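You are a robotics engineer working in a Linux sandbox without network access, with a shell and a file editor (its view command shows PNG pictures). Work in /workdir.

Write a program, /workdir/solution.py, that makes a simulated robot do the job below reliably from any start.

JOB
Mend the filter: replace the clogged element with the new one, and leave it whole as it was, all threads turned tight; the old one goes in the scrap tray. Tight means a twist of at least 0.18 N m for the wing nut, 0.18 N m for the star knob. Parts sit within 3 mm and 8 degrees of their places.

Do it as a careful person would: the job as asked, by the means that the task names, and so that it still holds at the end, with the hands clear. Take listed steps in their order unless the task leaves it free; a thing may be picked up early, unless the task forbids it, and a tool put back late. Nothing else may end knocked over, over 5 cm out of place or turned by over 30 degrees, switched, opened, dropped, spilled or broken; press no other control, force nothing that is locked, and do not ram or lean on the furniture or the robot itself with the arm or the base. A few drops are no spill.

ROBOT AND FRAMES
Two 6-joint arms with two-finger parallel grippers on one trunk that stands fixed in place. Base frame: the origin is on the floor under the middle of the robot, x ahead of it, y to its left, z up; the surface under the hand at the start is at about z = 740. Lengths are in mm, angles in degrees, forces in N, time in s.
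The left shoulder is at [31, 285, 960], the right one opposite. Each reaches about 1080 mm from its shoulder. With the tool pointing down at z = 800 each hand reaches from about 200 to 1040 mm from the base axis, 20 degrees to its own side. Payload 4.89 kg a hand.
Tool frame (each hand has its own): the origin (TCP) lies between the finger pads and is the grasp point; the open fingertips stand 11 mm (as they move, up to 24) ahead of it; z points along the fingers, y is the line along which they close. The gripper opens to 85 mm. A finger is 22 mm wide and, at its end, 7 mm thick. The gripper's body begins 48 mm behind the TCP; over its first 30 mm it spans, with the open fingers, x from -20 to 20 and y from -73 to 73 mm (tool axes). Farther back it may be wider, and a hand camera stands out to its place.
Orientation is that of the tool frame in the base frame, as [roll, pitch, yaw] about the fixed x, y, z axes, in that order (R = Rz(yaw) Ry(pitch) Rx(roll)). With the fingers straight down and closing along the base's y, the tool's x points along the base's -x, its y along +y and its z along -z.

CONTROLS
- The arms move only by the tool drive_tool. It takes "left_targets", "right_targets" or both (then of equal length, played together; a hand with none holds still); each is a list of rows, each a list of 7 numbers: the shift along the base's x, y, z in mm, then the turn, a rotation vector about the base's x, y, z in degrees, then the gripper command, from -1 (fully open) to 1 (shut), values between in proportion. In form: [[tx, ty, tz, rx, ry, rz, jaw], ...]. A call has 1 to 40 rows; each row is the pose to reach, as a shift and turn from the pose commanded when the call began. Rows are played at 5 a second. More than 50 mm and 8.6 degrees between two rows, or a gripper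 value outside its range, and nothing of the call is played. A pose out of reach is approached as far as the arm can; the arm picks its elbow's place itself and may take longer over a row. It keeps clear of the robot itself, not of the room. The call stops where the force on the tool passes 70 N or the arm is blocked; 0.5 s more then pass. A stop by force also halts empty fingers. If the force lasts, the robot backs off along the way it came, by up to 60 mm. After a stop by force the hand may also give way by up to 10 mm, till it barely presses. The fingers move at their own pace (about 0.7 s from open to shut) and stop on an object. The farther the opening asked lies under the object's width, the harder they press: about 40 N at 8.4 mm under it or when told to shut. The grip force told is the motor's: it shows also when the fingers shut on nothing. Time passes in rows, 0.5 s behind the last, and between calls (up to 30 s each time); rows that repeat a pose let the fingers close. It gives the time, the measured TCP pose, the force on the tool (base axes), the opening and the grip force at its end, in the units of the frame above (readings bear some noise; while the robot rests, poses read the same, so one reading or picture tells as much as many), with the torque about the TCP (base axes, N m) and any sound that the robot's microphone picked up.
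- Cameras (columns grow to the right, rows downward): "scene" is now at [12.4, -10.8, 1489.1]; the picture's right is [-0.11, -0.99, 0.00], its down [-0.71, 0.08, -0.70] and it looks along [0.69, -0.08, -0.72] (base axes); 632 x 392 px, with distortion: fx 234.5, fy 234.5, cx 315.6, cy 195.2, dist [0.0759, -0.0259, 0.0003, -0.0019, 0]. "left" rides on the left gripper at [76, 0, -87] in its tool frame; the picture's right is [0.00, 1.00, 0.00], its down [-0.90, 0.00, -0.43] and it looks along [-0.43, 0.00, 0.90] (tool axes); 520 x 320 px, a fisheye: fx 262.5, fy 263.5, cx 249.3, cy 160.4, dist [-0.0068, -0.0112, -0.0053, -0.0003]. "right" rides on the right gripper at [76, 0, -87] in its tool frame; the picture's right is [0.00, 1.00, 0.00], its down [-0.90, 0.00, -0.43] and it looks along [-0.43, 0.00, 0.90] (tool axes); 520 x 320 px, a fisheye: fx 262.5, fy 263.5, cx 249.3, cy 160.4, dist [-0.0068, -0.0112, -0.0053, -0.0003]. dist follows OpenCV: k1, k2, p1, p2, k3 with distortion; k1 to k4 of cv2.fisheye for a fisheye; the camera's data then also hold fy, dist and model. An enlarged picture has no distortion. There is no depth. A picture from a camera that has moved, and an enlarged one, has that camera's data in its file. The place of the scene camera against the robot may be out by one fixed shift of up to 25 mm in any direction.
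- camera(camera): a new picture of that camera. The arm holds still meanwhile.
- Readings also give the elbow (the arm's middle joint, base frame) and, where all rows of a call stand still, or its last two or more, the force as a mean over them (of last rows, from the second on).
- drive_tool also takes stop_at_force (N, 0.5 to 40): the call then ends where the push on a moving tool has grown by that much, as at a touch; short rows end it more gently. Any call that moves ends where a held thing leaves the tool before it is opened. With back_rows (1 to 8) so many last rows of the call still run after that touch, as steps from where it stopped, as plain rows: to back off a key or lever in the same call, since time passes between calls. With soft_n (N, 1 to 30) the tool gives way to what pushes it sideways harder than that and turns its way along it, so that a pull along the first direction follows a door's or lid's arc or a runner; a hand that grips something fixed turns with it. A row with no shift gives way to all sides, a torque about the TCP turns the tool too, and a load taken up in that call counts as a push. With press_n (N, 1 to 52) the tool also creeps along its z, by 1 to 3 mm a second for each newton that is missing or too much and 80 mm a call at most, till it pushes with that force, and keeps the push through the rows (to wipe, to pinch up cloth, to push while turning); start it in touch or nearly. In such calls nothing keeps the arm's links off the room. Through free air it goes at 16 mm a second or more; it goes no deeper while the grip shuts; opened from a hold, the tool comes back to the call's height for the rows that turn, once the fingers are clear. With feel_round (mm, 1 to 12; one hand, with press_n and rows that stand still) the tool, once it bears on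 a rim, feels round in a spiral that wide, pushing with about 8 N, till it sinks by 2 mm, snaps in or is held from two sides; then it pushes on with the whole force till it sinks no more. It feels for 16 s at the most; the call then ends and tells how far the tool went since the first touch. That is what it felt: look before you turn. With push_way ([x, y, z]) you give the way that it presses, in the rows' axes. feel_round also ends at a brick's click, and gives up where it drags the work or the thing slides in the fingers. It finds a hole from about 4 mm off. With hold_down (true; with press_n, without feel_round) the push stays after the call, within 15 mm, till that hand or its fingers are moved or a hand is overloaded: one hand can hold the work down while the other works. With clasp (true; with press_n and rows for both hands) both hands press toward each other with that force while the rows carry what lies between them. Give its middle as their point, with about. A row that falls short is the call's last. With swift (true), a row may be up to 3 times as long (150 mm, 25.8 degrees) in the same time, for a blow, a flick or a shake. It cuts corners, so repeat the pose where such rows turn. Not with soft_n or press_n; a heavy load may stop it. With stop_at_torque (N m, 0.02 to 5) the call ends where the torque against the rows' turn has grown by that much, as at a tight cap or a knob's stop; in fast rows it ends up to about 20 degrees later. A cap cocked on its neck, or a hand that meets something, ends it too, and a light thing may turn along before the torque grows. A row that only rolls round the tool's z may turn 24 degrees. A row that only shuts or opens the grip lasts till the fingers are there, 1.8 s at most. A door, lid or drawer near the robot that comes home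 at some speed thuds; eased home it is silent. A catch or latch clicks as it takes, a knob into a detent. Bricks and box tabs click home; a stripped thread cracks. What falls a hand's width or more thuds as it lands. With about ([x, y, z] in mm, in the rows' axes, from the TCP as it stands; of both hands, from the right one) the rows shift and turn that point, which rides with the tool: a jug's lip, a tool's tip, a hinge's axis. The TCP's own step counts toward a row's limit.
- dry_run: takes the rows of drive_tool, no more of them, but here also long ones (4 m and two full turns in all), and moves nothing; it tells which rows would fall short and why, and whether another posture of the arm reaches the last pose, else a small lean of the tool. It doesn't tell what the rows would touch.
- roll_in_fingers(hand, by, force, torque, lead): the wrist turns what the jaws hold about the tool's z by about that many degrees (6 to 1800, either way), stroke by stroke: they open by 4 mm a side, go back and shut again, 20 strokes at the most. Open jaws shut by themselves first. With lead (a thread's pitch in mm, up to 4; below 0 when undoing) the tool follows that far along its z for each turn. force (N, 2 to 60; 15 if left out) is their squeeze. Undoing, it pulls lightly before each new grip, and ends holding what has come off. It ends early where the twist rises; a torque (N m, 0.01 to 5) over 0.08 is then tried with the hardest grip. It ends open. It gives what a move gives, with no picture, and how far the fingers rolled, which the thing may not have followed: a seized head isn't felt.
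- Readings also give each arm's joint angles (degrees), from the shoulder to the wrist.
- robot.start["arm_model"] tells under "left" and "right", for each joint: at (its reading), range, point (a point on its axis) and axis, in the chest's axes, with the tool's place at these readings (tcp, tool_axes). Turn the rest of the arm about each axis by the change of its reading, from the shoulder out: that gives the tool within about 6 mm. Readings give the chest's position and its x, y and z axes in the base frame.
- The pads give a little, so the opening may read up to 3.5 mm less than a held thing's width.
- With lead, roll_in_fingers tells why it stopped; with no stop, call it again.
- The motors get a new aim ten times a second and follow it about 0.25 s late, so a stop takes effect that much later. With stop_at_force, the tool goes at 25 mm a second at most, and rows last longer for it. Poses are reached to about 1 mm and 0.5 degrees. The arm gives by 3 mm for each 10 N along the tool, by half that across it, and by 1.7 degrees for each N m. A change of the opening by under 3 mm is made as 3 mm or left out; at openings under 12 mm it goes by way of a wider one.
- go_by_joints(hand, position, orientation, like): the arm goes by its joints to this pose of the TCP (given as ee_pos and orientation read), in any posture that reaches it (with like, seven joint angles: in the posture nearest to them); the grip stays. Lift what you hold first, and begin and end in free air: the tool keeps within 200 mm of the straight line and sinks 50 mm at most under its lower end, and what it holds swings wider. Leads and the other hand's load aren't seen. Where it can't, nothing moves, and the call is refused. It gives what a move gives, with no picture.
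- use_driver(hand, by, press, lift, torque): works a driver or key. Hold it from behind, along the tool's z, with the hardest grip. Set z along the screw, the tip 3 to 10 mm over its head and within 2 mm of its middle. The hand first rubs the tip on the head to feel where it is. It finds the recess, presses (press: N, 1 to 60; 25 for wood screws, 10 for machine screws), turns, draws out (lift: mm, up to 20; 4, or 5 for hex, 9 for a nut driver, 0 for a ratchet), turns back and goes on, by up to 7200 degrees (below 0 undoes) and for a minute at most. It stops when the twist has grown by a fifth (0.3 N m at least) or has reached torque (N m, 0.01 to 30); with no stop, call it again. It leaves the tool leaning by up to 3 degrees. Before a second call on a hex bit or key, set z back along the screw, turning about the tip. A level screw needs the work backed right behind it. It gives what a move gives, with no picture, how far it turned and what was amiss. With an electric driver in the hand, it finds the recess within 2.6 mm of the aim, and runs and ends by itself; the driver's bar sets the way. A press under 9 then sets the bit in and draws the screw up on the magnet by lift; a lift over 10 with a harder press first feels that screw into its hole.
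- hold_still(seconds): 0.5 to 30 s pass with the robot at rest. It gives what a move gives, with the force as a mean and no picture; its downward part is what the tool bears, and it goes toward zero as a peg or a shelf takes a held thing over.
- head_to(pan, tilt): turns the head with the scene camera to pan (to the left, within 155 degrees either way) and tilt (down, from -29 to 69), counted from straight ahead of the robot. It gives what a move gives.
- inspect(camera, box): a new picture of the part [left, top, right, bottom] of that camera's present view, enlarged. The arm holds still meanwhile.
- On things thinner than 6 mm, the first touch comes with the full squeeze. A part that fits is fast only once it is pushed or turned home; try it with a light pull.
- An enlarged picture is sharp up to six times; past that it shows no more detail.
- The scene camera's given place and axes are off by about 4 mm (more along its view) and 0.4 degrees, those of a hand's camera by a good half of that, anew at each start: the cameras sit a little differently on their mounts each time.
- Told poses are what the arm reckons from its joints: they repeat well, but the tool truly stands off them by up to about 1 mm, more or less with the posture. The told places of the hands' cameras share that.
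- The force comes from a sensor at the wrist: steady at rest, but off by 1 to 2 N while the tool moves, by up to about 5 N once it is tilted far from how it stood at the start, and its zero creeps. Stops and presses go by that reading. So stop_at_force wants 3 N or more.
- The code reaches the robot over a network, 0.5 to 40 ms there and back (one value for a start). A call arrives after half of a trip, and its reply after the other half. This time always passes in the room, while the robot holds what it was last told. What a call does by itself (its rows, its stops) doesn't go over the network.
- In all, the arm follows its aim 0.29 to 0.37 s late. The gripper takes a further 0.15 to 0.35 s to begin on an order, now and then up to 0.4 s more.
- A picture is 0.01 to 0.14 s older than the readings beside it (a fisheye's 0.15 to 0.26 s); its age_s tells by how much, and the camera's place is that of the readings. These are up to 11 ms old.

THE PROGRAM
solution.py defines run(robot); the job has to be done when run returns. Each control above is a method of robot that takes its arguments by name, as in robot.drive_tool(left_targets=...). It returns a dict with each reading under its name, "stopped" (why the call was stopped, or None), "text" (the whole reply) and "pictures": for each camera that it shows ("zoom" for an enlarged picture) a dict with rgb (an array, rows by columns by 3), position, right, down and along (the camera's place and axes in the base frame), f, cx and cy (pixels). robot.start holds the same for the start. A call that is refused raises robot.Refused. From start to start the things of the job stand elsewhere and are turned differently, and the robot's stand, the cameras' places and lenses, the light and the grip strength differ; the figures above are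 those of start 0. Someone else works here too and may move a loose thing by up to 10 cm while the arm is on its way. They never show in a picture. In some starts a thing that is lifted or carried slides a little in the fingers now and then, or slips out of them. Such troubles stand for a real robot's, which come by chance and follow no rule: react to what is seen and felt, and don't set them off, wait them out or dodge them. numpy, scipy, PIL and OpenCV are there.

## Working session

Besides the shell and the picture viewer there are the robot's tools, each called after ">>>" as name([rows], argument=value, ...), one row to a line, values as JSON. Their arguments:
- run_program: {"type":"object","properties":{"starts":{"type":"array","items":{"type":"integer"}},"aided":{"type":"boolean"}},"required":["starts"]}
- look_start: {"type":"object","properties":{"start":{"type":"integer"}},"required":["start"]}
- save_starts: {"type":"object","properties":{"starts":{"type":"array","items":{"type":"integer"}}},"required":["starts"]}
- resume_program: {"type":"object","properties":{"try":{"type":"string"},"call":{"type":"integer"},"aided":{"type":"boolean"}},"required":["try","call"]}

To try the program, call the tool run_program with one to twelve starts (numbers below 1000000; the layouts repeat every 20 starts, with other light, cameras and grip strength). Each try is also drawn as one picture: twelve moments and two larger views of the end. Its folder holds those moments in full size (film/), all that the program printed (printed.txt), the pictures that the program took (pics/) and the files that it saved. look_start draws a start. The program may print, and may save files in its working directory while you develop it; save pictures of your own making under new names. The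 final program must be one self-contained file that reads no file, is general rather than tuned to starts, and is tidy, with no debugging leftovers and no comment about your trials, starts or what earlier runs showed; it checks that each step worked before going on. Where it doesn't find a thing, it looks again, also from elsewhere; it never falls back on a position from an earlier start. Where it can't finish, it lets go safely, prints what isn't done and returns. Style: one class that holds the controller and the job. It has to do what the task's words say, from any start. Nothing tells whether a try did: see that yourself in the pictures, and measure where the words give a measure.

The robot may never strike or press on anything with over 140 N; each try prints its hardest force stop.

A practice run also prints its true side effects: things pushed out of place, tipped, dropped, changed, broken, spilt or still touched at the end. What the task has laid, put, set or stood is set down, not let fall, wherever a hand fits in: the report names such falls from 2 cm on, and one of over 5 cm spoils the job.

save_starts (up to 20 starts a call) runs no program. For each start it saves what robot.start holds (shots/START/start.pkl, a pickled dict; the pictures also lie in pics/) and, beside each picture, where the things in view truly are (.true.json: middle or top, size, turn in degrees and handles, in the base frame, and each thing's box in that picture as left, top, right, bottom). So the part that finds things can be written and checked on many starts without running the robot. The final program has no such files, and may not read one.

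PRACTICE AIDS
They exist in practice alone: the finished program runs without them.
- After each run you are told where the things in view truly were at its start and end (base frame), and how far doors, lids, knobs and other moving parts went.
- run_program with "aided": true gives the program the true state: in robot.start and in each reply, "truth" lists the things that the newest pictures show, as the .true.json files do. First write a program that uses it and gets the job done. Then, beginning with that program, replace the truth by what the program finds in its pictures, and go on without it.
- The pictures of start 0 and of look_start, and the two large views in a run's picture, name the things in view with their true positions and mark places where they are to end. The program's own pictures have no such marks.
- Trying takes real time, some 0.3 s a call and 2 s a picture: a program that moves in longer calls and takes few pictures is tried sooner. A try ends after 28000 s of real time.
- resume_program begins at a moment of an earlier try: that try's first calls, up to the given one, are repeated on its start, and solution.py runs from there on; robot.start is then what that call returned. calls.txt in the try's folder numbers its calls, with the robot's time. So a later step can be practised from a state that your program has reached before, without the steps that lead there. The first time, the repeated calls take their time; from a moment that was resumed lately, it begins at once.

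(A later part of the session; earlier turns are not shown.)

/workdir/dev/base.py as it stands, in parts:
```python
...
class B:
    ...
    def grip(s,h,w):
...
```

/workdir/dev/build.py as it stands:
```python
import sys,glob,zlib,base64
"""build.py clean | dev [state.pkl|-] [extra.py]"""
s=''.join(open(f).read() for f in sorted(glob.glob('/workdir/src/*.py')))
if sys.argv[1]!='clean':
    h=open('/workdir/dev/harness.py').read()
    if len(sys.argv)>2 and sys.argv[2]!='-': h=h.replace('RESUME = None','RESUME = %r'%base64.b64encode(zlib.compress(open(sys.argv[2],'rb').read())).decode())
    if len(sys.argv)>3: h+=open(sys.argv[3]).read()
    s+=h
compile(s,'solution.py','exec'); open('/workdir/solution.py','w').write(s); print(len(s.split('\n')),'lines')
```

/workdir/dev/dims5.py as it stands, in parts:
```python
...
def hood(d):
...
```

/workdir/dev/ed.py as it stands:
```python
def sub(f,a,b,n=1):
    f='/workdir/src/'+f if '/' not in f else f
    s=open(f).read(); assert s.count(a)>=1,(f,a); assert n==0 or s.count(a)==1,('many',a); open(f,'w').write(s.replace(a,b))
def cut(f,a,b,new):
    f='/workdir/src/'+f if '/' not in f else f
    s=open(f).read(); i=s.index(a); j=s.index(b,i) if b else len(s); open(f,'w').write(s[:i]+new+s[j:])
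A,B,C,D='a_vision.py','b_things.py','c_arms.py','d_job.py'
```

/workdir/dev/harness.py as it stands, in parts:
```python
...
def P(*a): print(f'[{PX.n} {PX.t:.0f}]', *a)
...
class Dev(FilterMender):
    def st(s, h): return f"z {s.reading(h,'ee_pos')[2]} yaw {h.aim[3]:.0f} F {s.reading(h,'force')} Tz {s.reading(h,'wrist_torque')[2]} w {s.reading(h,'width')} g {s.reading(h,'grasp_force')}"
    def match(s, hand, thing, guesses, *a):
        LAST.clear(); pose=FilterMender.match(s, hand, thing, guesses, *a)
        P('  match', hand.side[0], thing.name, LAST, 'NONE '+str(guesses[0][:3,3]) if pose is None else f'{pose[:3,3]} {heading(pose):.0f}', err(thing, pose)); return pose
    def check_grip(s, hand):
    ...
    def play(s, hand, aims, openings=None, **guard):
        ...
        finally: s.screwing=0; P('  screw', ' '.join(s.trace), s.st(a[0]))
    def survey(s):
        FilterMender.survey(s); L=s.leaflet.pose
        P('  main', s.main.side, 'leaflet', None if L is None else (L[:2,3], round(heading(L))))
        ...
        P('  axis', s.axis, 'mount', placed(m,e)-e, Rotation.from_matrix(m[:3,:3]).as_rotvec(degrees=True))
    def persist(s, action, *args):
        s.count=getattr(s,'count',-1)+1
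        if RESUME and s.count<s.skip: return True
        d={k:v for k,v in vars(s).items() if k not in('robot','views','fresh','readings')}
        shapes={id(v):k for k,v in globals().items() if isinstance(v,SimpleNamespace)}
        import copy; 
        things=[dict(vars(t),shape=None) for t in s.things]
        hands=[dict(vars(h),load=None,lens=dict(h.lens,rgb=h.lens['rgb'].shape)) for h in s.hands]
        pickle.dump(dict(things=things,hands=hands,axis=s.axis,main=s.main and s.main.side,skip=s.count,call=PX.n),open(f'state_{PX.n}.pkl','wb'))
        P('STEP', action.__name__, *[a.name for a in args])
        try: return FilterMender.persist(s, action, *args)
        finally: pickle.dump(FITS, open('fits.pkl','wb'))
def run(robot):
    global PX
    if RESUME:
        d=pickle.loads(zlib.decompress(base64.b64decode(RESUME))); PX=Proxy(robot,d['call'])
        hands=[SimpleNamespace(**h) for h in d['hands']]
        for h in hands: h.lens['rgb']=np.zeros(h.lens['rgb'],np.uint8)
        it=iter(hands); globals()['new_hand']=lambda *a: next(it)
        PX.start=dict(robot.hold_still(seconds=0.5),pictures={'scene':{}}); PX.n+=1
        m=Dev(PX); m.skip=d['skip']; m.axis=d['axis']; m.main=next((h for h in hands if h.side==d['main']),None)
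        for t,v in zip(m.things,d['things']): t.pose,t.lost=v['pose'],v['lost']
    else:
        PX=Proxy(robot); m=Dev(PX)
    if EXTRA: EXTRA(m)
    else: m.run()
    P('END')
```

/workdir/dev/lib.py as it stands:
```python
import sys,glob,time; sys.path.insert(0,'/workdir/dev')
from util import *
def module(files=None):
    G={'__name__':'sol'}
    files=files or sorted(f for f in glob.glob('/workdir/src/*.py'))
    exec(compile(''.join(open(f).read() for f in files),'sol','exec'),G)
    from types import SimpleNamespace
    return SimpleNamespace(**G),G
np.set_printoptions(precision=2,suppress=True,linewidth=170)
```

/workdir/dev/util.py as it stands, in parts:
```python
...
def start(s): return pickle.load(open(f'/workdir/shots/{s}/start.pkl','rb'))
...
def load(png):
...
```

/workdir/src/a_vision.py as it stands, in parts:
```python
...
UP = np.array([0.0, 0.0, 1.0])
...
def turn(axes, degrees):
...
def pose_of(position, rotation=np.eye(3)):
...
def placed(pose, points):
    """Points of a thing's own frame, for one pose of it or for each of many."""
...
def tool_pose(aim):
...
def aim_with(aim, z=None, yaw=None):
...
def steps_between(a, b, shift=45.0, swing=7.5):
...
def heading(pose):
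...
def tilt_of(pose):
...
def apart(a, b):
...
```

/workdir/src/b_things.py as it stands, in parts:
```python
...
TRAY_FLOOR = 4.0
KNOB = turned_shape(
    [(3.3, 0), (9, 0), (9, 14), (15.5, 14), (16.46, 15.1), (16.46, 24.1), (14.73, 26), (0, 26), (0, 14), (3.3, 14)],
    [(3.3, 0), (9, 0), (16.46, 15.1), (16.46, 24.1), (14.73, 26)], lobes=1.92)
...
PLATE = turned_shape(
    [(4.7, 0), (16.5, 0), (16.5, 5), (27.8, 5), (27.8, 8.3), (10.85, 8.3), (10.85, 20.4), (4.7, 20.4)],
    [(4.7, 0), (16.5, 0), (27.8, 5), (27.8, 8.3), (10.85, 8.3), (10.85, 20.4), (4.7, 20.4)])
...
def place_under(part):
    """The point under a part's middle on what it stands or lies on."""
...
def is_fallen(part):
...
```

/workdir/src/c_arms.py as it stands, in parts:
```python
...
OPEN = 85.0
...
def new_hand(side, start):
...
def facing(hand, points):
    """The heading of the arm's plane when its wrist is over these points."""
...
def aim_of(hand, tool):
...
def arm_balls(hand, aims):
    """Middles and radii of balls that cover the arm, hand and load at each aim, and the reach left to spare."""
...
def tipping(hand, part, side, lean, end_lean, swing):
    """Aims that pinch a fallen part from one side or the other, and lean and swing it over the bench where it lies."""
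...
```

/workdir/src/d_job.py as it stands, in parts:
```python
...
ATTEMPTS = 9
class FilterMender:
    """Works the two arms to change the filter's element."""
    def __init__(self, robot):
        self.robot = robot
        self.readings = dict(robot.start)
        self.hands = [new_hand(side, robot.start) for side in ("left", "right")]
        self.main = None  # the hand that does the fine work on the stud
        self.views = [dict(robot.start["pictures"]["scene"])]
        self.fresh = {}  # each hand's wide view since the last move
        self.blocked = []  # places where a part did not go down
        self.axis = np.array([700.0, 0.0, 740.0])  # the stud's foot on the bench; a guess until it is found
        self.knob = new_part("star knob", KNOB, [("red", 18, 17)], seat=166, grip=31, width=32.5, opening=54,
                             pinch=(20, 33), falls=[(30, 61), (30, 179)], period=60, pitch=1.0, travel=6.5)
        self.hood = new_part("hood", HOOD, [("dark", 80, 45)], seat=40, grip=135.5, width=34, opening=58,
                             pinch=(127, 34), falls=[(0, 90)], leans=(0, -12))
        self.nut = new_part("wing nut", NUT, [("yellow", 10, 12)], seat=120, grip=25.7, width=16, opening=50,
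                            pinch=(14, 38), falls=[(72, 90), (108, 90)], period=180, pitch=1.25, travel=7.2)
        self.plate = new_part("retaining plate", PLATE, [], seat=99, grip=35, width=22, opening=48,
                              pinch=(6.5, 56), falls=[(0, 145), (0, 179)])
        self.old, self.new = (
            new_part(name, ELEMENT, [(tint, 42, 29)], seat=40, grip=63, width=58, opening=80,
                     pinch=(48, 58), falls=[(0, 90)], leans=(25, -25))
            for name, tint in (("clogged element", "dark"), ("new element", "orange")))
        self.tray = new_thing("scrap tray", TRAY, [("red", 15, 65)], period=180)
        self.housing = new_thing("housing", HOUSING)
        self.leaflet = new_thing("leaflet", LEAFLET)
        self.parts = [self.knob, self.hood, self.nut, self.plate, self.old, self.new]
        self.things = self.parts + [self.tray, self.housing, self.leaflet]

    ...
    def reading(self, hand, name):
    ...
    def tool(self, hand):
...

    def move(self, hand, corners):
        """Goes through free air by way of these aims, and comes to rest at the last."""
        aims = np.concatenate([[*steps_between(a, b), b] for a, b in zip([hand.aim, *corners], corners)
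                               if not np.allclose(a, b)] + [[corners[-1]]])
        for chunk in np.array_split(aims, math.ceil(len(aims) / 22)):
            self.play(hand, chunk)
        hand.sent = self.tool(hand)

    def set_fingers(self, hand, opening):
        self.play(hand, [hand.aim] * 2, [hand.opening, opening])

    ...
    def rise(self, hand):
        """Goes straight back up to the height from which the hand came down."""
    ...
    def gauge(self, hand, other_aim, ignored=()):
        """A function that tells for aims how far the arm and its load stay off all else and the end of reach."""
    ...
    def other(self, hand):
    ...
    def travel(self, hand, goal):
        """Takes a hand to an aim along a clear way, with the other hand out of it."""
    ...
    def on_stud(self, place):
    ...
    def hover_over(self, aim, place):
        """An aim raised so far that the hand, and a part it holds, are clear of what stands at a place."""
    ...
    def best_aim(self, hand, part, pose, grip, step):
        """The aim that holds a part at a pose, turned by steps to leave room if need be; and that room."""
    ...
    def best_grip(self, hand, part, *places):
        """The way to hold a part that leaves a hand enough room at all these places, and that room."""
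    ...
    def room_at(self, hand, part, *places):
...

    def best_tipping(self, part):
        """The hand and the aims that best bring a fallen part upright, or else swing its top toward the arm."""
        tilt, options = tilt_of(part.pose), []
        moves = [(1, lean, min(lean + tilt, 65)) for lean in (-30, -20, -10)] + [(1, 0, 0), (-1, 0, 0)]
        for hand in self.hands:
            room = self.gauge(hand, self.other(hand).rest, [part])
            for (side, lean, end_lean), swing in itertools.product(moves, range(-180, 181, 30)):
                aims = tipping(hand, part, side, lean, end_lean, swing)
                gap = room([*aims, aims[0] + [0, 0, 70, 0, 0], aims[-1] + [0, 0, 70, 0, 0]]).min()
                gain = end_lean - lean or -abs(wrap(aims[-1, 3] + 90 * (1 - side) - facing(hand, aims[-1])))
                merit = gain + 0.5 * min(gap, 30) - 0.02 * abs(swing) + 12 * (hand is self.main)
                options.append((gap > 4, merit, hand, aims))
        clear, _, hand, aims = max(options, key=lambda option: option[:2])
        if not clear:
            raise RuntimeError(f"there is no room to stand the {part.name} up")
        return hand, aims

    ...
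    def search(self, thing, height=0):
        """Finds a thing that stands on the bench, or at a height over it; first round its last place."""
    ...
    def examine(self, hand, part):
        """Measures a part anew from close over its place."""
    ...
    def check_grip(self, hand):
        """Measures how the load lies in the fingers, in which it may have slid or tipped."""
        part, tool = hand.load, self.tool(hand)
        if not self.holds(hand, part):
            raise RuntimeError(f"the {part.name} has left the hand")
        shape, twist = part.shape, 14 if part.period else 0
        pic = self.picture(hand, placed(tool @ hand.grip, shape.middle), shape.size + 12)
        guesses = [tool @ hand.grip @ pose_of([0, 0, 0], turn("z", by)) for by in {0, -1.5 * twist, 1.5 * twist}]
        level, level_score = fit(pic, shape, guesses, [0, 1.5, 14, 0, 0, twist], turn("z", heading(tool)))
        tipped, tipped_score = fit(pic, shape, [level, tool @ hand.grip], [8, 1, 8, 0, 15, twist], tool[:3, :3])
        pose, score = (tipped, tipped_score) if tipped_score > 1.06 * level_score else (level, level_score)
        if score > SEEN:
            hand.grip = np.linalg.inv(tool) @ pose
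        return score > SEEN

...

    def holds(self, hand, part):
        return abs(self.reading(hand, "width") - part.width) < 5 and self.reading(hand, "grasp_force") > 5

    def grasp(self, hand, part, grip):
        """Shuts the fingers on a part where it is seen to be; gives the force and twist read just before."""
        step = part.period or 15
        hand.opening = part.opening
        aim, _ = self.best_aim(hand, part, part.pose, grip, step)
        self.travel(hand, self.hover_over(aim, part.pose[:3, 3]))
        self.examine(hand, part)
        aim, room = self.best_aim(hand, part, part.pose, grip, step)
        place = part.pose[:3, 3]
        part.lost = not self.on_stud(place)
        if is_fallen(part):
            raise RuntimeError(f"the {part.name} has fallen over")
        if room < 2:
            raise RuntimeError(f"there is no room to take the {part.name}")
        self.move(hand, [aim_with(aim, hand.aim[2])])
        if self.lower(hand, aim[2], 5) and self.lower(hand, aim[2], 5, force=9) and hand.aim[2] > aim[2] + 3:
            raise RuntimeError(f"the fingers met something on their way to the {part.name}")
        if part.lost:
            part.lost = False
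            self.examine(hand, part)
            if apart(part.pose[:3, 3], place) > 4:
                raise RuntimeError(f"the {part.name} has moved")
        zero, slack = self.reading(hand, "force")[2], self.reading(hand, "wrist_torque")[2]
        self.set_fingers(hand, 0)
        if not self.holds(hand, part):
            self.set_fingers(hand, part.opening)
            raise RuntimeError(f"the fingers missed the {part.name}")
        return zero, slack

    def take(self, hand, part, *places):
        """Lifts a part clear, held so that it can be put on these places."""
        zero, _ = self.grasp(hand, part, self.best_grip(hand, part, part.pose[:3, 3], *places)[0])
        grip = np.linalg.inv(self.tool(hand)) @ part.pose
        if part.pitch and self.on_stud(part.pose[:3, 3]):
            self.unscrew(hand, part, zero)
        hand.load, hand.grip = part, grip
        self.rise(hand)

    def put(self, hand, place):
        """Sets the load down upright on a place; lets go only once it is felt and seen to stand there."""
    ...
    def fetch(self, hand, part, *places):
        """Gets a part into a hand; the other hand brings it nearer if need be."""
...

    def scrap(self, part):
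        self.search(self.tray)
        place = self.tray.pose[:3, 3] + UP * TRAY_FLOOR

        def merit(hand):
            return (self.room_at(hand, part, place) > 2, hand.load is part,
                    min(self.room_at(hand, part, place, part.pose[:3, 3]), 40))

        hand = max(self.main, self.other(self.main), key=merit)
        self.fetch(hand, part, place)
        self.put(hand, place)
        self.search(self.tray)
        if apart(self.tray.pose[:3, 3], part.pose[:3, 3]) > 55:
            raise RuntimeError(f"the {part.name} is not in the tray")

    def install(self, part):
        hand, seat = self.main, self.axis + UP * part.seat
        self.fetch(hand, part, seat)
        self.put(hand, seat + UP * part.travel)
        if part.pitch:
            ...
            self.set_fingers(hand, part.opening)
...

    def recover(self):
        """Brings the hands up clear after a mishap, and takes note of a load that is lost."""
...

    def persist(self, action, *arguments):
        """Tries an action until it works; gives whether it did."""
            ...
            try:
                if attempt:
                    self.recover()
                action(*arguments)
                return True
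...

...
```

```bash
cd /workdir && cat > /tmp/e.py <<'EOF'
import sys; sys.path.insert(0,'/workdir/dev')
from ed import *
cut(D,'    def move(self','    def set_fingers','''    def follow(self, hand, aims):
        for chunk in np.array_split(aims, math.ceil(len(aims) / 22)):
            self.play(hand, chunk)
        hand.sent = self.tool(hand)

    def move(self, hand, corners):
        """Goes through free air by way of these aims, and comes to rest at the last."""
        legs = [[*steps_between(a, b), b] for a, b in zip([hand.aim, *corners], corners) if not np.allclose(a, b)]
        self.follow(hand, np.concatenate(legs + [[corners[-1]]]))

''')
sub(D,'''    def best_tipping(self, part):''','''    def best_tipping(self, part, hands):''')
sub(D,'''        for hand in self.hands:
            room = self.gauge(hand, self.other(hand).rest, [part])''','''        for hand in hands:
            room = self.gauge(hand, self.other(hand).rest, [part])''')
cut(D,'    def holds(self','    def take(self','''    def holds(self, hand, width):
        return abs(self.reading(hand, "width") - width) < 5 and self.reading(hand, "grasp_force") > 5

    def reach_down(self, hand, part, z):
        """Lowers the open fingers round a part."""
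        if self.lower(hand, z, 5) and self.lower(hand, z, 5, force=9) and hand.aim[2] > z + 3:
            raise RuntimeError(f"the fingers met something on their way to the {part.name}")

    def shut_on(self, hand, part, width):
        self.set_fingers(hand, 0)
        if not self.holds(hand, width):
            raise RuntimeError(f"the fingers missed the {part.name}")

    def grasp(self, hand, part, grip):
        """Shuts the fingers on a part where it is seen to be; gives the force and twist read just before."""
        step = part.period or 15
        hand.opening = part.opening
        aim, _ = self.best_aim(hand, part, part.pose, grip, step)
        self.travel(hand, self.hover_over(aim, part.pose[:3, 3]))
        self.examine(hand, part)
        if is_fallen(part):
            raise RuntimeError(f"the {part.name} has fallen over")
        aim, room = self.best_aim(hand, part, part.pose, grip, step)
        if room < 2:
            raise RuntimeError(f"there is no room to take the {part.name}")
        self.move(hand, [aim_with(aim, hand.aim[2])])
        self.reach_down(hand, part, aim[2])
        place, part.lost = part.pose[:3, 3], False
        if not self.on_stud(place):
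            self.examine(hand, part)
            if apart(part.pose[:3, 3], place) > 4:
                raise RuntimeError(f"the {part.name} has moved")
        zero, slack = self.reading(hand, "force")[2], self.reading(hand, "wrist_torque")[2]
        self.shut_on(hand, part, part.width)
        return zero, slack

    def stand_up(self, part):
        """Tips a fallen part back on its foot, or turns it so that this can be done next."""
        hand, aims = self.best_tipping(part, self.hands)
        hand.opening = opening = min(OPEN, part.pinch[1] + 24)
        self.travel(hand, aim_with(aims[0], aims[0, 2] + 70))
        self.examine(hand, part)
        if not is_fallen(part):
            return
        hand, aims = self.best_tipping(part, [hand])
        self.travel(hand, aim_with(aims[0], aims[0, 2] + 70))
        self.reach_down(hand, part, aims[0, 2])
        self.shut_on(hand, part, part.pinch[1])
        self.follow(hand, aims)
        hand.hover = hand.aim[2] + 70
        self.lower(hand, hand.aim[2] - 8, 3)
        self.set_fingers(hand, opening)
        self.rise(hand)

    def locate(self, part):
        """Finds a lost part, and stands it up if it has fallen over."""
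        for _ in range(4):
            self.search(part)
            if not is_fallen(part):
                return
            self.stand_up(part)
        raise RuntimeError(f"the {part.name} does not stand up")

''')
sub(D,'if not self.holds(hand, part):','if not self.holds(hand, part.width):',0)
sub(D,'''        if part.lost:
            self.search(part)
''','''        if part.lost:
            self.locate(part)
''')
cut(D,'    def scrap(self','    def install(','''    def is_scrapped(self, part):
        """Looks whether a part is in the tray."""
        self.search(self.tray)
        if part.lost:
            self.search(part)
        return apart(self.tray.pose[:3, 3], place_under(part)) < 55

    def scrap(self, part):
        if self.is_scrapped(part):
            return
        place = self.tray.pose[:3, 3] + UP * TRAY_FLOOR

        def merit(hand):
            return (self.room_at(hand, part, place) > 2, hand.load is part,
                    min(self.room_at(hand, part, place, part.pose[:3, 3]), 40))

        hand = max(self.main, self.other(self.main), key=merit)
        self.fetch(hand, part, place)
        self.put(hand, place)
        if not self.is_scrapped(part):
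            raise RuntimeError(f"the {part.name} is not in the tray")

''')
cut(D,'    def recover(self','    def persist(','''    def recover(self, *parts):
        """Brings the hands up clear after a mishap, and doubts the places of these parts if they are loose."""
        for hand in self.hands:
            if hand.load and not self.holds(hand, hand.load.width):
                part, hand.load = hand.load, None
                under = np.array([*placed(self.tool(hand), hand.grip[:3, 3])[:2], self.axis[2]])
                part.pose = pose_of(self.axis + UP * (part.seat + part.travel) if self.on_stud(under) else under)
            if not hand.load and hand.opening == 0:
                self.set_fingers(hand, min(OPEN, max(self.reading(hand, "width") + 25, 60)))
            self.rise(hand)
        for part in parts:
            if not self.on_stud(part.pose[:3, 3]):
                part.lost = True
            if any(hand.load is part for hand in self.hands):
                part.lost = False

''')
sub(D,'''    def persist(self, action, *arguments):''','''    def persist(self, action, *parts):''')
sub(D,'''                    self.recover()
                action(*arguments)''','''                    self.recover(*parts)
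                action(*parts)''')
H='/workdir/dev/harness.py'
sub(H,'''    def survey(s):''','''    def best_tipping(s, part, hands):
        h,a=FilterMender.best_tipping(s, part, hands); P('  tipping', h.side, f'tilt {tilt_of(part.pose):.0f}', a[0], a[-1]); return h,a
    def shut_on(s, hand, part, width):
        try: FilterMender.shut_on(s, hand, part, width)
        finally:
            if is_fallen(part): P('  pinch', s.st(hand))
    def lower(s, hand, z, step, force=5):
        if force>5: P('  FIRM', f'{hand.aim[2]-z:.1f}')
        return FilterMender.lower(s, hand, z, step, force)
    def survey(s):''')
sub(H,"f'{pose[:3,3]} {heading(pose):.0f}'","f'{pose[:3,3]} {heading(pose):.0f} t{tilt_of(pose):.0f}'")
sub('/workdir/dev/sumry.py',"'NONE',","'NONE','FIRM','tipping','pinch',")
EOF
python3 /tmp/e.py; python3 - <<'EOF'
import sys; sys.path.insert(0,'/workdir/dev')
from lib import *
V,G=module()
s=start(4); h=V.new_hand('left',s)
# roll formula check against plain yaw at lean 0, and knob resting spin
a=np.array([[700,100,900,y,l] for y in(-150,-60,0,60,150) for l in (0,60)],float)
print(np.c_[a[:,3:],V.facing(h,a),174-V.arm_balls(h,a)[2]/5])
for spin in (0,30):
    for t in (50,55,61,66):
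        R=V.turn('zyz',[spin,t,0]); p=V.KNOB.edges[:,0]@R.T; z=V.KNOB.edges[:,0,2]
        print(spin,t,p[z<1,2].min().round(2),p[z>10,2].min().round(2))
for t in (140,145,150):
    R=V.turn('zyz',[0,t,0]); p=V.PLATE.edges[:,0]@R.T; z=V.PLATE.edges[:,0,2]; print(t,p[z<10,2].min(),p[z>10,2].min())
EOF
```

```text
[[-150.      0.    -15.76  138.13]
 [-150.     60.    -15.76  138.62]
 [ -60.      0.    -15.76  138.13]
 [ -60.     60.    -15.76  180.7 ]
 [   0.      0.    -15.76  138.13]
 [   0.     60.    -15.76  184.13]
 [  60.      0.    -15.76  138.13]
 [  60.     60.    -15.76  148.48]
 [ 150.      0.    -15.76  165.76]
 [ 150.     60.    -15.76  169.57]]
0 50 -6.89 -4.37
0 55 -7.37 -6.4
0 61 -7.87 -8.75
0 66 -8.22 -10.65
30 50 -6.89 -2.91
30 55 -7.37 -4.82
30 61 -7.87 -7.08
30 66 -8.22 -8.9
140 -24.227664427173313 -22.6015522047261
145 -22.74438689815771 -22.934006037904282
150 -21.08801085141084 -23.09191823720255
```

```bash
cd /workdir && python3 - <<'EOF'
import sys; sys.path.insert(0,'/workdir/dev')
from ed import *
sub(D,'pinch=(20, 33), falls=[(30, 61), (30, 179)]','pinch=(20, 35), falls=[(30, 62), (30, 179)]')
from lib import *
V,G=module()
s=start(4); h=V.new_hand('left',s)
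a=np.array([[700,100,900,y,l] for y in(-150,-60,0,60,150) for l in (0,60)],float)
tools=V.tool_pose(a); kn=tools[:,:3,3]-242*tools[:,:3,2]; ah=V.facing(h,kn); sw=V.turn('z',ah[:,None])[:,:,1]; out=np.cross(tools[:,:3,2],sw)
roll=np.degrees(np.arctan2((out*tools[:,:3,1]).sum(1),-(out*tools[:,:3,0]).sum(1)))
print(np.c_[a[:,3:],ah,a[:,3]-ah,-roll])
EOF
cat > /tmp/x.py <<'EOF'
def EXTRA(m):
    m.hood.lost=True
    m.hood.pose=pose_of([819,255,m.axis[2]])
    print(m.persist(m.install, m.hood))
EOF
python3 - <<'EOF'
import pickle
d=pickle.load(open('/workdir/runs/019_start4/state_280.pkl','rb')); print(d['skip'],d['call'],d['hands'][0].keys())
EOF
```

```text
[[-150.      0.    -15.76 -134.24 -134.24]
 [-150.     60.    -30.43 -119.57 -138.62]
 [ -60.      0.    -15.76  -44.24  -44.24]
 [ -60.     60.    -25.37  -34.63  -19.05]
 [   0.      0.    -15.76   15.76   15.76]
 [   0.     60.    -12.15   12.15    6.14]
 [  60.      0.    -15.76   75.76   75.76]
 [  60.     60.     -0.34   60.34   41.28]
 [ 150.      0.    -15.76  165.76  165.76]
 [ 150.     60.     -9.79  159.79  169.57]]
10 280 dict_keys(['side', 'shoulder', 'rest', 'offset', 'lens', 'mount', 'sent', 'opening', 'hover', 'load', 'grip', 'aim'])
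```

```bash
cd /workdir && python3 dev/build.py dev runs/019_start4/state_280.pkl
```

```text
1269 lines
```

>>> resume_program(try="019_start4", call=280, aided=true)

```text
start 4: the program ran to its end; ended at 901 s after 71 calls; force stops 0; side effects: none; picture: runs/021_start4/film.png
truly, at the start (base frame, mm): new element middle [671.0, 304.0, 772.0], turned -136.0 degrees; filter hood middle [780.0, 30.0, 843.0], turned 90.0 degrees; star knob middle [780.0, 30.0, 919.0], turned 90.0 degrees; scrap top [700.0, -330.0, 744.0], turned 90.0 degrees; leaflet middle [489.0, 287.0, 873.0], turned 94.0 degrees; scrap tray middle [700.0, -330.0, 755.0], turned 90.0 degrees
truly, at the end (base frame, mm): new element middle [780.0, 30.0, 812.0], turned -138.0 degrees; retaining plate middle [779.0, 30.0, 849.0], turned 89.0 degrees; filter hood middle [780.0, 29.0, 843.0], turned 89.0 degrees; wing nut middle [780.0, 30.0, 870.0], turned 3.0 degrees; star knob middle [780.0, 30.0, 919.0], turned -12.0 degrees; clogged element middle [696.0, -331.0, 776.0], turned 93.0 degrees; scrap top [700.0, -330.0, 744.0], turned 90.0 degrees; leaflet middle [489.0, 287.0, 873.0], turned 94.0 degrees
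n row 7 (left hand): the held thing left the tool; the commanded pose is now the measured one
trouble: stopped in row 7 (left hand): the held thing left the tool; the commanded pose is now the measured one
[291 706]   match l hood [0.67] [818.54 255.   740.1 ] -27 t0 err [-0.46  0.    0.1 ] tilt 0
[293 710]   match l hood [0.69] [818.69 255.46 740.1 ] -37 t0 err [-0.31  0.46  0.1 ] tilt 0
[296 717]   match l hood [0.66] [818.4  255.41 740.1 ] -0 t0 err [-0.6   0.41  0.1 ] tilt 0
[297 719]   grasp l hood [815.49 257.86 875.6  -36.85 -12.  ] z 875.1 yaw -37 F [0.7 1.8 0.8] Tz -0.04 w 34.4 g 33.7
[300 725]   grip hood [0.69, 0.71] True moved [0.07 0.03 0.35] lean -11.7 foot [779.55  29.02 933.34] err [-0.51 -0.07 -0.66] tilt 0
[303 738]   touch True +0.1 z 915.6 yaw -36 F [ 0.2  1.9 -1. ] Tz -0.03 w 34.4 g 34.0
[304 738]   grip hood [0.67, 0.66] True moved [-0.02 -0.01 -0.08] lean -11.7 foot [779.64  30.62 780.3 ] err [-0.33  0.92  0.3 ] tilt 1
[307 743]   match l hood [0.71] [779.63  29.17 779.77] -0 t0 err [-0.37  0.17 -0.23] tilt 0
done: fit the hood
[307 743] STEP install star knob
[309 747]   match l star knob [0.64] [591.38 -38.68 740.1 ] -0 t0 err [-0.62  0.32  0.1 ] tilt 0 dyaw -0
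[312 752]   match l star knob [0.69] [591.73 -38.96 740.1 ] -0 t0 err [-0.27  0.04  0.1 ] tilt 0 dyaw -0
[313 755]   grasp l star knob [591.38 -38.68 771.1   -0.26   0.  ] z 771.6 yaw -0 F [0.4 1.1 1.1] Tz 0.01 w 32.4 g 33.8
[316 760]   grip star knob [0.64, 0.65] True moved [-0.    0.23  0.97] lean 0.1 foot [780.03  30.17 981.93] err [ 0.03  0.17 -1.07] tilt 0 dyaw -0
[318 768]   touch True -1.2 z 943.9 yaw -0 F [0.5 1.  0.9] Tz 0.02 w 32.4 g 33.3
[319 768]   grip star knob [0.66, 0.66] True moved [-0.03  0.16 -0.17] lean 0.3 foot [780.05  30.16 911.6 ] err [ 0.06  0.05 -0.4 ] tilt 0 dyaw -0
[322 772]   match l star knob [0.64] [780.01  29.8  912.1 ] -0 t0 err [ 0.01 -0.2   0.1 ] tilt 0 dyaw -0
[324 774]   match l star knob [0.64] [779.93  29.87 912.1 ] -0 t0 err [-0.07 -0.13  0.1 ] tilt 0 dyaw -0
[327 782]   grasp l star knob [779.93  29.87 943.1   -0.32   0.  ] z 942.7 yaw -0 F [0.2 1.3 1.6] Tz 0.02 w 32.4 g 33.8
[346 893]   screw 186d:0.04 -12N 300d:0.03 300d:0.02 300d:0.01 300d:0.02 300d:-0.01 300d:0.04 *173d:-0.10 8d:0.21 6d:0.39 z 937.1 yaw -73 F [2.6 0.4 0.9] Tz 0.39 w 32.8 g 33.4
[349 896]   match l star knob [0.65] [779.91  29.96 906.45] 48 t0 err [-0.09 -0.04  0.45] tilt 0 dyaw -0
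done: fit the star knob
[349 896] STEP withdraw
The filter is mended.
[351 901] END
```

```bash
cd /workdir && python3 - <<'EOF'
import sys; sys.path.insert(0,'/workdir/dev')
from ed import *
sub('/workdir/dev/harness.py','''        for t,v in zip(m.things''','''        for h in hands: h.sent=m.tool(h); h.aim=aim_of(h,h.sent); h.hover=0
        for t,v in zip(m.things''')
EOF
cat > /tmp/x.py <<'EOF'
def EXTRA(m):
    m.hood.lost=True; m.main.opening=60; m.count=20
    print(m.persist(m.install, m.hood))
EOF
python3 dev/build.py dev runs/019_start4/state_280.pkl /tmp/x.py
```

```text
1273 lines
```

>>> resume_program(try="019_start4", call=289, aided=true)

```text
start 4: the program ran to its end; ended at 803 s after 45 calls; force stops 0; side effects: none; picture: runs/022_start4/film.png
truly, at the start (base frame, mm): new element middle [671.0, 304.0, 772.0], turned -136.0 degrees; filter hood middle [780.0, 30.0, 843.0], turned 90.0 degrees; star knob middle [780.0, 30.0, 919.0], turned 90.0 degrees; scrap top [700.0, -330.0, 744.0], turned 90.0 degrees; leaflet middle [489.0, 287.0, 873.0], turned 94.0 degrees; scrap tray middle [700.0, -330.0, 755.0], turned 90.0 degrees
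truly, at the end (base frame, mm): new element middle [780.0, 30.0, 812.0], turned -138.0 degrees; retaining plate middle [779.0, 30.0, 849.0], turned 89.0 degrees; filter hood middle [780.0, 30.0, 843.0], turned 56.0 degrees; wing nut middle [780.0, 30.0, 870.0], turned 3.0 degrees; star knob middle [592.0, -39.0, 753.0], turned 0.0 degrees; clogged element middle [696.0, -331.0, 776.0], turned 93.0 degrees; scrap top [700.0, -330.0, 744.0], turned 90.0 degrees
[281 708] STEP install hood
[283 708]   match l hood [0.75] [829.92 251.17 785.1 ] -52 t90 err [-1.37  0.47  0.1 ] tilt 90
[283 708]   tipping left tilt 90 [907.96 150.98 797.1  -52.08   0.  ] [ 805.24  192.66  800.1  -172.08    0.  ]
[286 716]   match l hood [0.82] [830.83 251.18 785.1 ] -52 t90 err [-0.6   0.37  0.1 ] tilt 90
[286 716]   tipping left tilt 90 [908.59 150.77 797.1  -52.25   0.  ] [ 805.99  192.73  800.1  -172.25    0.  ]
[289 725]   pinch z 798.1 yaw -52 F [0.1 0.6 1.4] Tz 0.04 w 34.0 g 33.5
[296 736]   match l hood [0.72] [936.37 208.16 785.1 ] -172 t90 err [-0.07 -0.29  0.1 ] tilt 90
[296 736]   tipping left tilt 90 [804.57 190.32 795.49   7.71 -30.  ] [872.54 210.01 876.1   97.71  60.  ]
[299 746]   match l hood [0.69] [935.65 208.22 785.1 ] -172 t90 err [-0.78 -0.25  0.1 ] tilt 90
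[299 746]   tipping left tilt 90 [803.85 190.33 795.49   7.73 -30.  ] [871.82 210.04 876.1   97.73  60.  ]
[302 754]   pinch z 795.7 yaw 8 F [ 0.4  1.8 -0.7] Tz -0.13 w 34.4 g 33.7
[309 765]   match l hood [0.7] [873.01 197.54 740.1 ] 18 t0 err [ 0.01 -0.46  0.1 ] tilt 0
[311 772]   match l hood [0.68] [872.66 197.41 740.1 ] -18 t0 err [-0.34 -0.59  0.1 ] tilt 0
[314 778]   match l hood [0.69] [872.43 197.7  740.1 ] -0 t0 err [-0.57 -0.3   0.1 ] tilt 0
[315 780]   grasp l hood [868.87 198.68 875.6  -18.5  -12.  ] z 875.7 yaw -18 F [0.3 1.8 0.8] Tz -0.04 w 34.4 g 33.8
[318 786]   grip hood [0.66, 0.69] True moved [ 0.03 -0.99  0.16] lean -11.9 foot [779.02  27.96 933.65] err [-0.98 -0.04 -0.35] tilt 0
[321 798]   touch True +0.0 z 915.9 yaw -18 F [0.2 1.9 0.9] Tz -0.04 w 34.4 g 33.4
[322 798]   grip hood [0.63, 0.46] True moved [0.02 0.33 0.11] lean -11.9 foot [779.99  30.93 780.02] err [-0.04  0.49  0.02] tilt 0
[325 803]   match l hood [0.7] [780.38  29.68 779.48] -0 t0 err [ 0.38 -0.32 -0.52] tilt 0
True
[325 803] END
```

```bash
cd /workdir && cut -c1-220 runs/022_start4/printed.txt | head -70
```

```text
[281 708] STEP install hood
[283 708]   match l hood [0.75] [829.92 251.17 785.1 ] -52 t90 err [-1.37  0.47  0.1 ] tilt 90
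[283 708]   tipping left tilt 90 [907.96 150.98 797.1  -52.08   0.  ] [ 805.24  192.66  800.1  -172.08    0.  ]
[286 716]   match l hood [0.82] [830.83 251.18 785.1 ] -52 t90 err [-0.6   0.37  0.1 ] tilt 90
[286 716]   tipping left tilt 90 [908.59 150.77 797.1  -52.25   0.  ] [ 805.99  192.73  800.1  -172.25    0.  ]
[289 725]   pinch z 798.1 yaw -52 F [0.1 0.6 1.4] Tz 0.04 w 34.0 g 33.5
[296 736]   match l hood [0.72] [936.37 208.16 785.1 ] -172 t90 err [-0.07 -0.29  0.1 ] tilt 90
[296 736]   tipping left tilt 90 [804.57 190.32 795.49   7.71 -30.  ] [872.54 210.01 876.1   97.71  60.  ]
[299 746]   match l hood [0.69] [935.65 208.22 785.1 ] -172 t90 err [-0.78 -0.25  0.1 ] tilt 90
[299 746]   tipping left tilt 90 [803.85 190.33 795.49   7.73 -30.  ] [871.82 210.04 876.1   97.73  60.  ]
[302 754]   pinch z 795.7 yaw 8 F [ 0.4  1.8 -0.7] Tz -0.13 w 34.4 g 33.7
[309 765]   match l hood [0.7] [873.01 197.54 740.1 ] 18 t0 err [ 0.01 -0.46  0.1 ] tilt 0
[311 772]   match l hood [0.68] [872.66 197.41 740.1 ] -18 t0 err [-0.34 -0.59  0.1 ] tilt 0
[314 778]   match l hood [0.69] [872.43 197.7  740.1 ] -0 t0 err [-0.57 -0.3   0.1 ] tilt 0
[315 780]   grasp l hood [868.87 198.68 875.6  -18.5  -12.  ] z 875.7 yaw -18 F [0.3 1.8 0.8] Tz -0.04 w 34.4 g 33.8
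[318 786]   grip hood [0.66, 0.69] True moved [ 0.03 -0.99  0.16] lean -11.9 foot [779.02  27.96 933.65] err [-0.98 -0.04 -0.35] tilt 0
[321 798]   touch True +0.0 z 915.9 yaw -18 F [0.2 1.9 0.9] Tz -0.04 w 34.4 g 33.4
[322 798]   grip hood [0.63, 0.46] True moved [0.02 0.33 0.11] lean -11.9 foot [779.99  30.93 780.02] err [-0.04  0.49  0.02] tilt 0
[325 803]   match l hood [0.7] [780.38  29.68 779.48] -0 t0 err [ 0.38 -0.32 -0.52] tilt 0
True
[325 803] END
```

```bash
cd /workdir && cat > dev/x_topple.py <<'EOF'
PLAN=[('knob',70),('new',80),('nut',88),('plate',100),('hood',80),('knob',100),('nut',100),('new',80),('knob',70)]
def topple(m, part, deg, rng):
    h=m.main; h.opening=op=min(OPEN, part.pinch[1]+24)
    room=m.gauge(h,m.other(h).rest,[part]); P0=part.pose
    for k in range(300):
        y=heading(P0)+90+180*rng.integers(2) if part is m.nut else heading(P0)+60*rng.integers(6) if part is m.knob else rng.uniform(0,360)
        part.pose=P0@pose_of(0*UP,turn('zyz',[heading(P0)-y,0.3,y-heading(P0)]))
        a=tipping(h,part,1,-30,deg-30,rng.uniform(-180,180))
        if room([*a,a[0]+[0,0,70,0,0],a[-1]+[0,0,70,0,0]]).min()>8: break
    else: part.pose=P0; raise RuntimeError('no way to topple')
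    m.travel(h,aim_with(a[0],a[0,2]+70)); m.reach_down(h,part,a[0,2]); m.set_fingers(h,0); m.follow(h,a)
    h.hover=h.aim[2]+70; m.set_fingers(h,op); m.rise(h); m.play(h,[h.aim]*5); part.pose=P0; part.lost=True
def EXTRA(m):
    rng=np.random.default_rng(SEED); m.count=20
    for name,deg in PLAN:
        part=getattr(m,name)
        try: topple(m,part,deg,rng)
        except RuntimeError as e: P('TOPPLE trouble',e); m.recover(part)
        def again(part):
            m.locate(part); m.grasp(m.main,part,m.best_grip(m.main,part,part.pose[:3,3])[0]); m.set_fingers(m.main,part.opening); m.rise(m.main)
        global ATTEMPTS; ATTEMPTS=3
        P('RESULT',name,deg,m.persist(again,part))
EOF
(cat dev/x_topple.py; echo SEED=1) > /tmp/x.py; python3 dev/build.py dev runs/019_start1/state_160.pkl /tmp/x.py
```

```text
1293 lines
```

>>> resume_program(try="019_start1", call=160, aided=true)

```text
start 1: the program ran to its end; ended at 1096 s after 238 calls; force stops 0; side effects: none; picture: runs/023_start1/film.png
truly, at the start (base frame, mm): new element middle [634.0, -236.0, 772.0], turned -144.0 degrees; filter hood middle [620.0, -80.0, 843.0], turned -90.0 degrees; star knob middle [620.0, -80.0, 919.0], turned -90.0 degrees; scrap top [700.0, 280.0, 744.0], turned -90.0 degrees
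truly, at the end (base frame, mm): new element middle [642.0, -233.0, 772.0], turned -18.0 degrees; retaining plate middle [719.0, 167.0, 750.0], turned -90.0 degrees; filter hood middle [397.0, -80.0, 803.0], turned 20.0 degrees; wing nut middle [491.0, -240.0, 747.0], turned -6.0 degrees; star knob middle [473.0, 50.0, 755.0], turned 154.0 degrees; clogged element middle [699.0, 278.0, 776.0], turned 165.0 degrees; scrap top [700.0, 280.0, 744.0], turned -90.0 degrees; scrap tray middle [700.0, 280.0, 755.0], turned -90.0 degrees
1.57 -335.09  740.  ] 
[339 889]   match r wing nut [0.46] NONE [ 493.57 -239.09  740.  ] 
[340 889]   match r wing nut [0.34] NONE [437.57 -55.09 740.  ] 
[343 938]   match l wing nut [0.37] NONE [1181.57  176.91  740.  ] 
[344 938]   match l wing nut [0.41] NONE [1181.57  304.91  740.  ] 
[345 938]   match l wing nut [0.35] NONE [1221.57  248.91  740.  ] 
trouble: the wing nut is not to be seen
[345 938] RESULT nut 100 False
[354 979] STEP again new element
[356 979]   match r new element [0.59] [ 615.81 -211.57  768.85] -43 t90 err [ 2.14  1.53 -0.15] tilt 90
[356 979]   tipping right tilt 90 [ 655.19 -248.52  779.24  136.82  -30.  ] [ 629.02 -231.1   797.    166.82   60.  ]
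[359 989]   match r new element [0.66] [ 615.9  -211.78  768.85] -43 t90 err [ 2.31  1.4  -0.15] tilt 90
[359 989]   tipping right tilt 90 [ 655.4  -248.6   779.24  137.    -30.  ] [ 629.18 -231.26  797.    167.     60.  ]
[362 1000]   pinch z 779.2 yaw 137 F [-0.9  0.3  0.2] Tz 0.02 w 57.5 g 36.0
[368 1009]   match r new element [0.71] [ 641.56 -233.21  740.  ] 6 t0 err [1.56 0.79 0.  ] tilt 0
[371 1020]   match r new element [0.68] [ 641.94 -232.65  740.  ] -15 t0 err [1.94 1.35 0.  ] tilt 0
[374 1028]   match r new element [0.65] [ 641.27 -232.94  740.  ] -0 t0 err [1.27 1.06 0.  ] tilt 0
[375 1031]   grasp r new element [ 644.14 -240.69  803.    -74.7    25.  ] z 803.4 yaw -75 F [0.2 0.2 3.1] Tz 0.06 w 58.0 g 35.0
[377 1034] RESULT new 80 True
[384 1054] STEP again star knob
[386 1054]   match r star knob [0.28] NONE [477.57  48.91 740.  ] 
[388 1054]   match l star knob [0.57] [458.23  57.61 747.95] -12 t62 err [-4.6   2.3  -0.95] tilt 57 dyaw 14
[388 1054]   tipping right tilt 62 [475.73  48.48 769.15 152.44 -10.  ] [463.33  60.28 770.39 122.44  52.  ]
[391 1070]   match r star knob [0.32] NONE [468.4  52.3 740. ] 
trouble: the star knob is not where it was
[393 1070]   match r star knob [0.37] NONE [477.57  48.91 740.  ] 
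[395 1070]   match l star knob [0.54] [457.76  58.94 747.95] -17 t62 err [-5.57  2.76 -0.95] tilt 57 dyaw 9
[396 1070]   match l star knob [0.63] [ 897.61 -541.92  747.95] -124 t62 err [ 415.97 -599.48   -0.95] tilt 57 dyaw 22
trouble: there is no room to stand the star knob up
[397 1070]   match r star knob [0.37] NONE [477.57  48.91 740.  ] 
[398 1070]   match l star knob [0.66] [ 895.02 -538.79  747.95] -124 t62 err [ 413.35 -596.31   -0.95] tilt 57 dyaw 22
trouble: there is no room to stand the star knob up
[398 1070] RESULT knob 70 False
[398 1070] END
```

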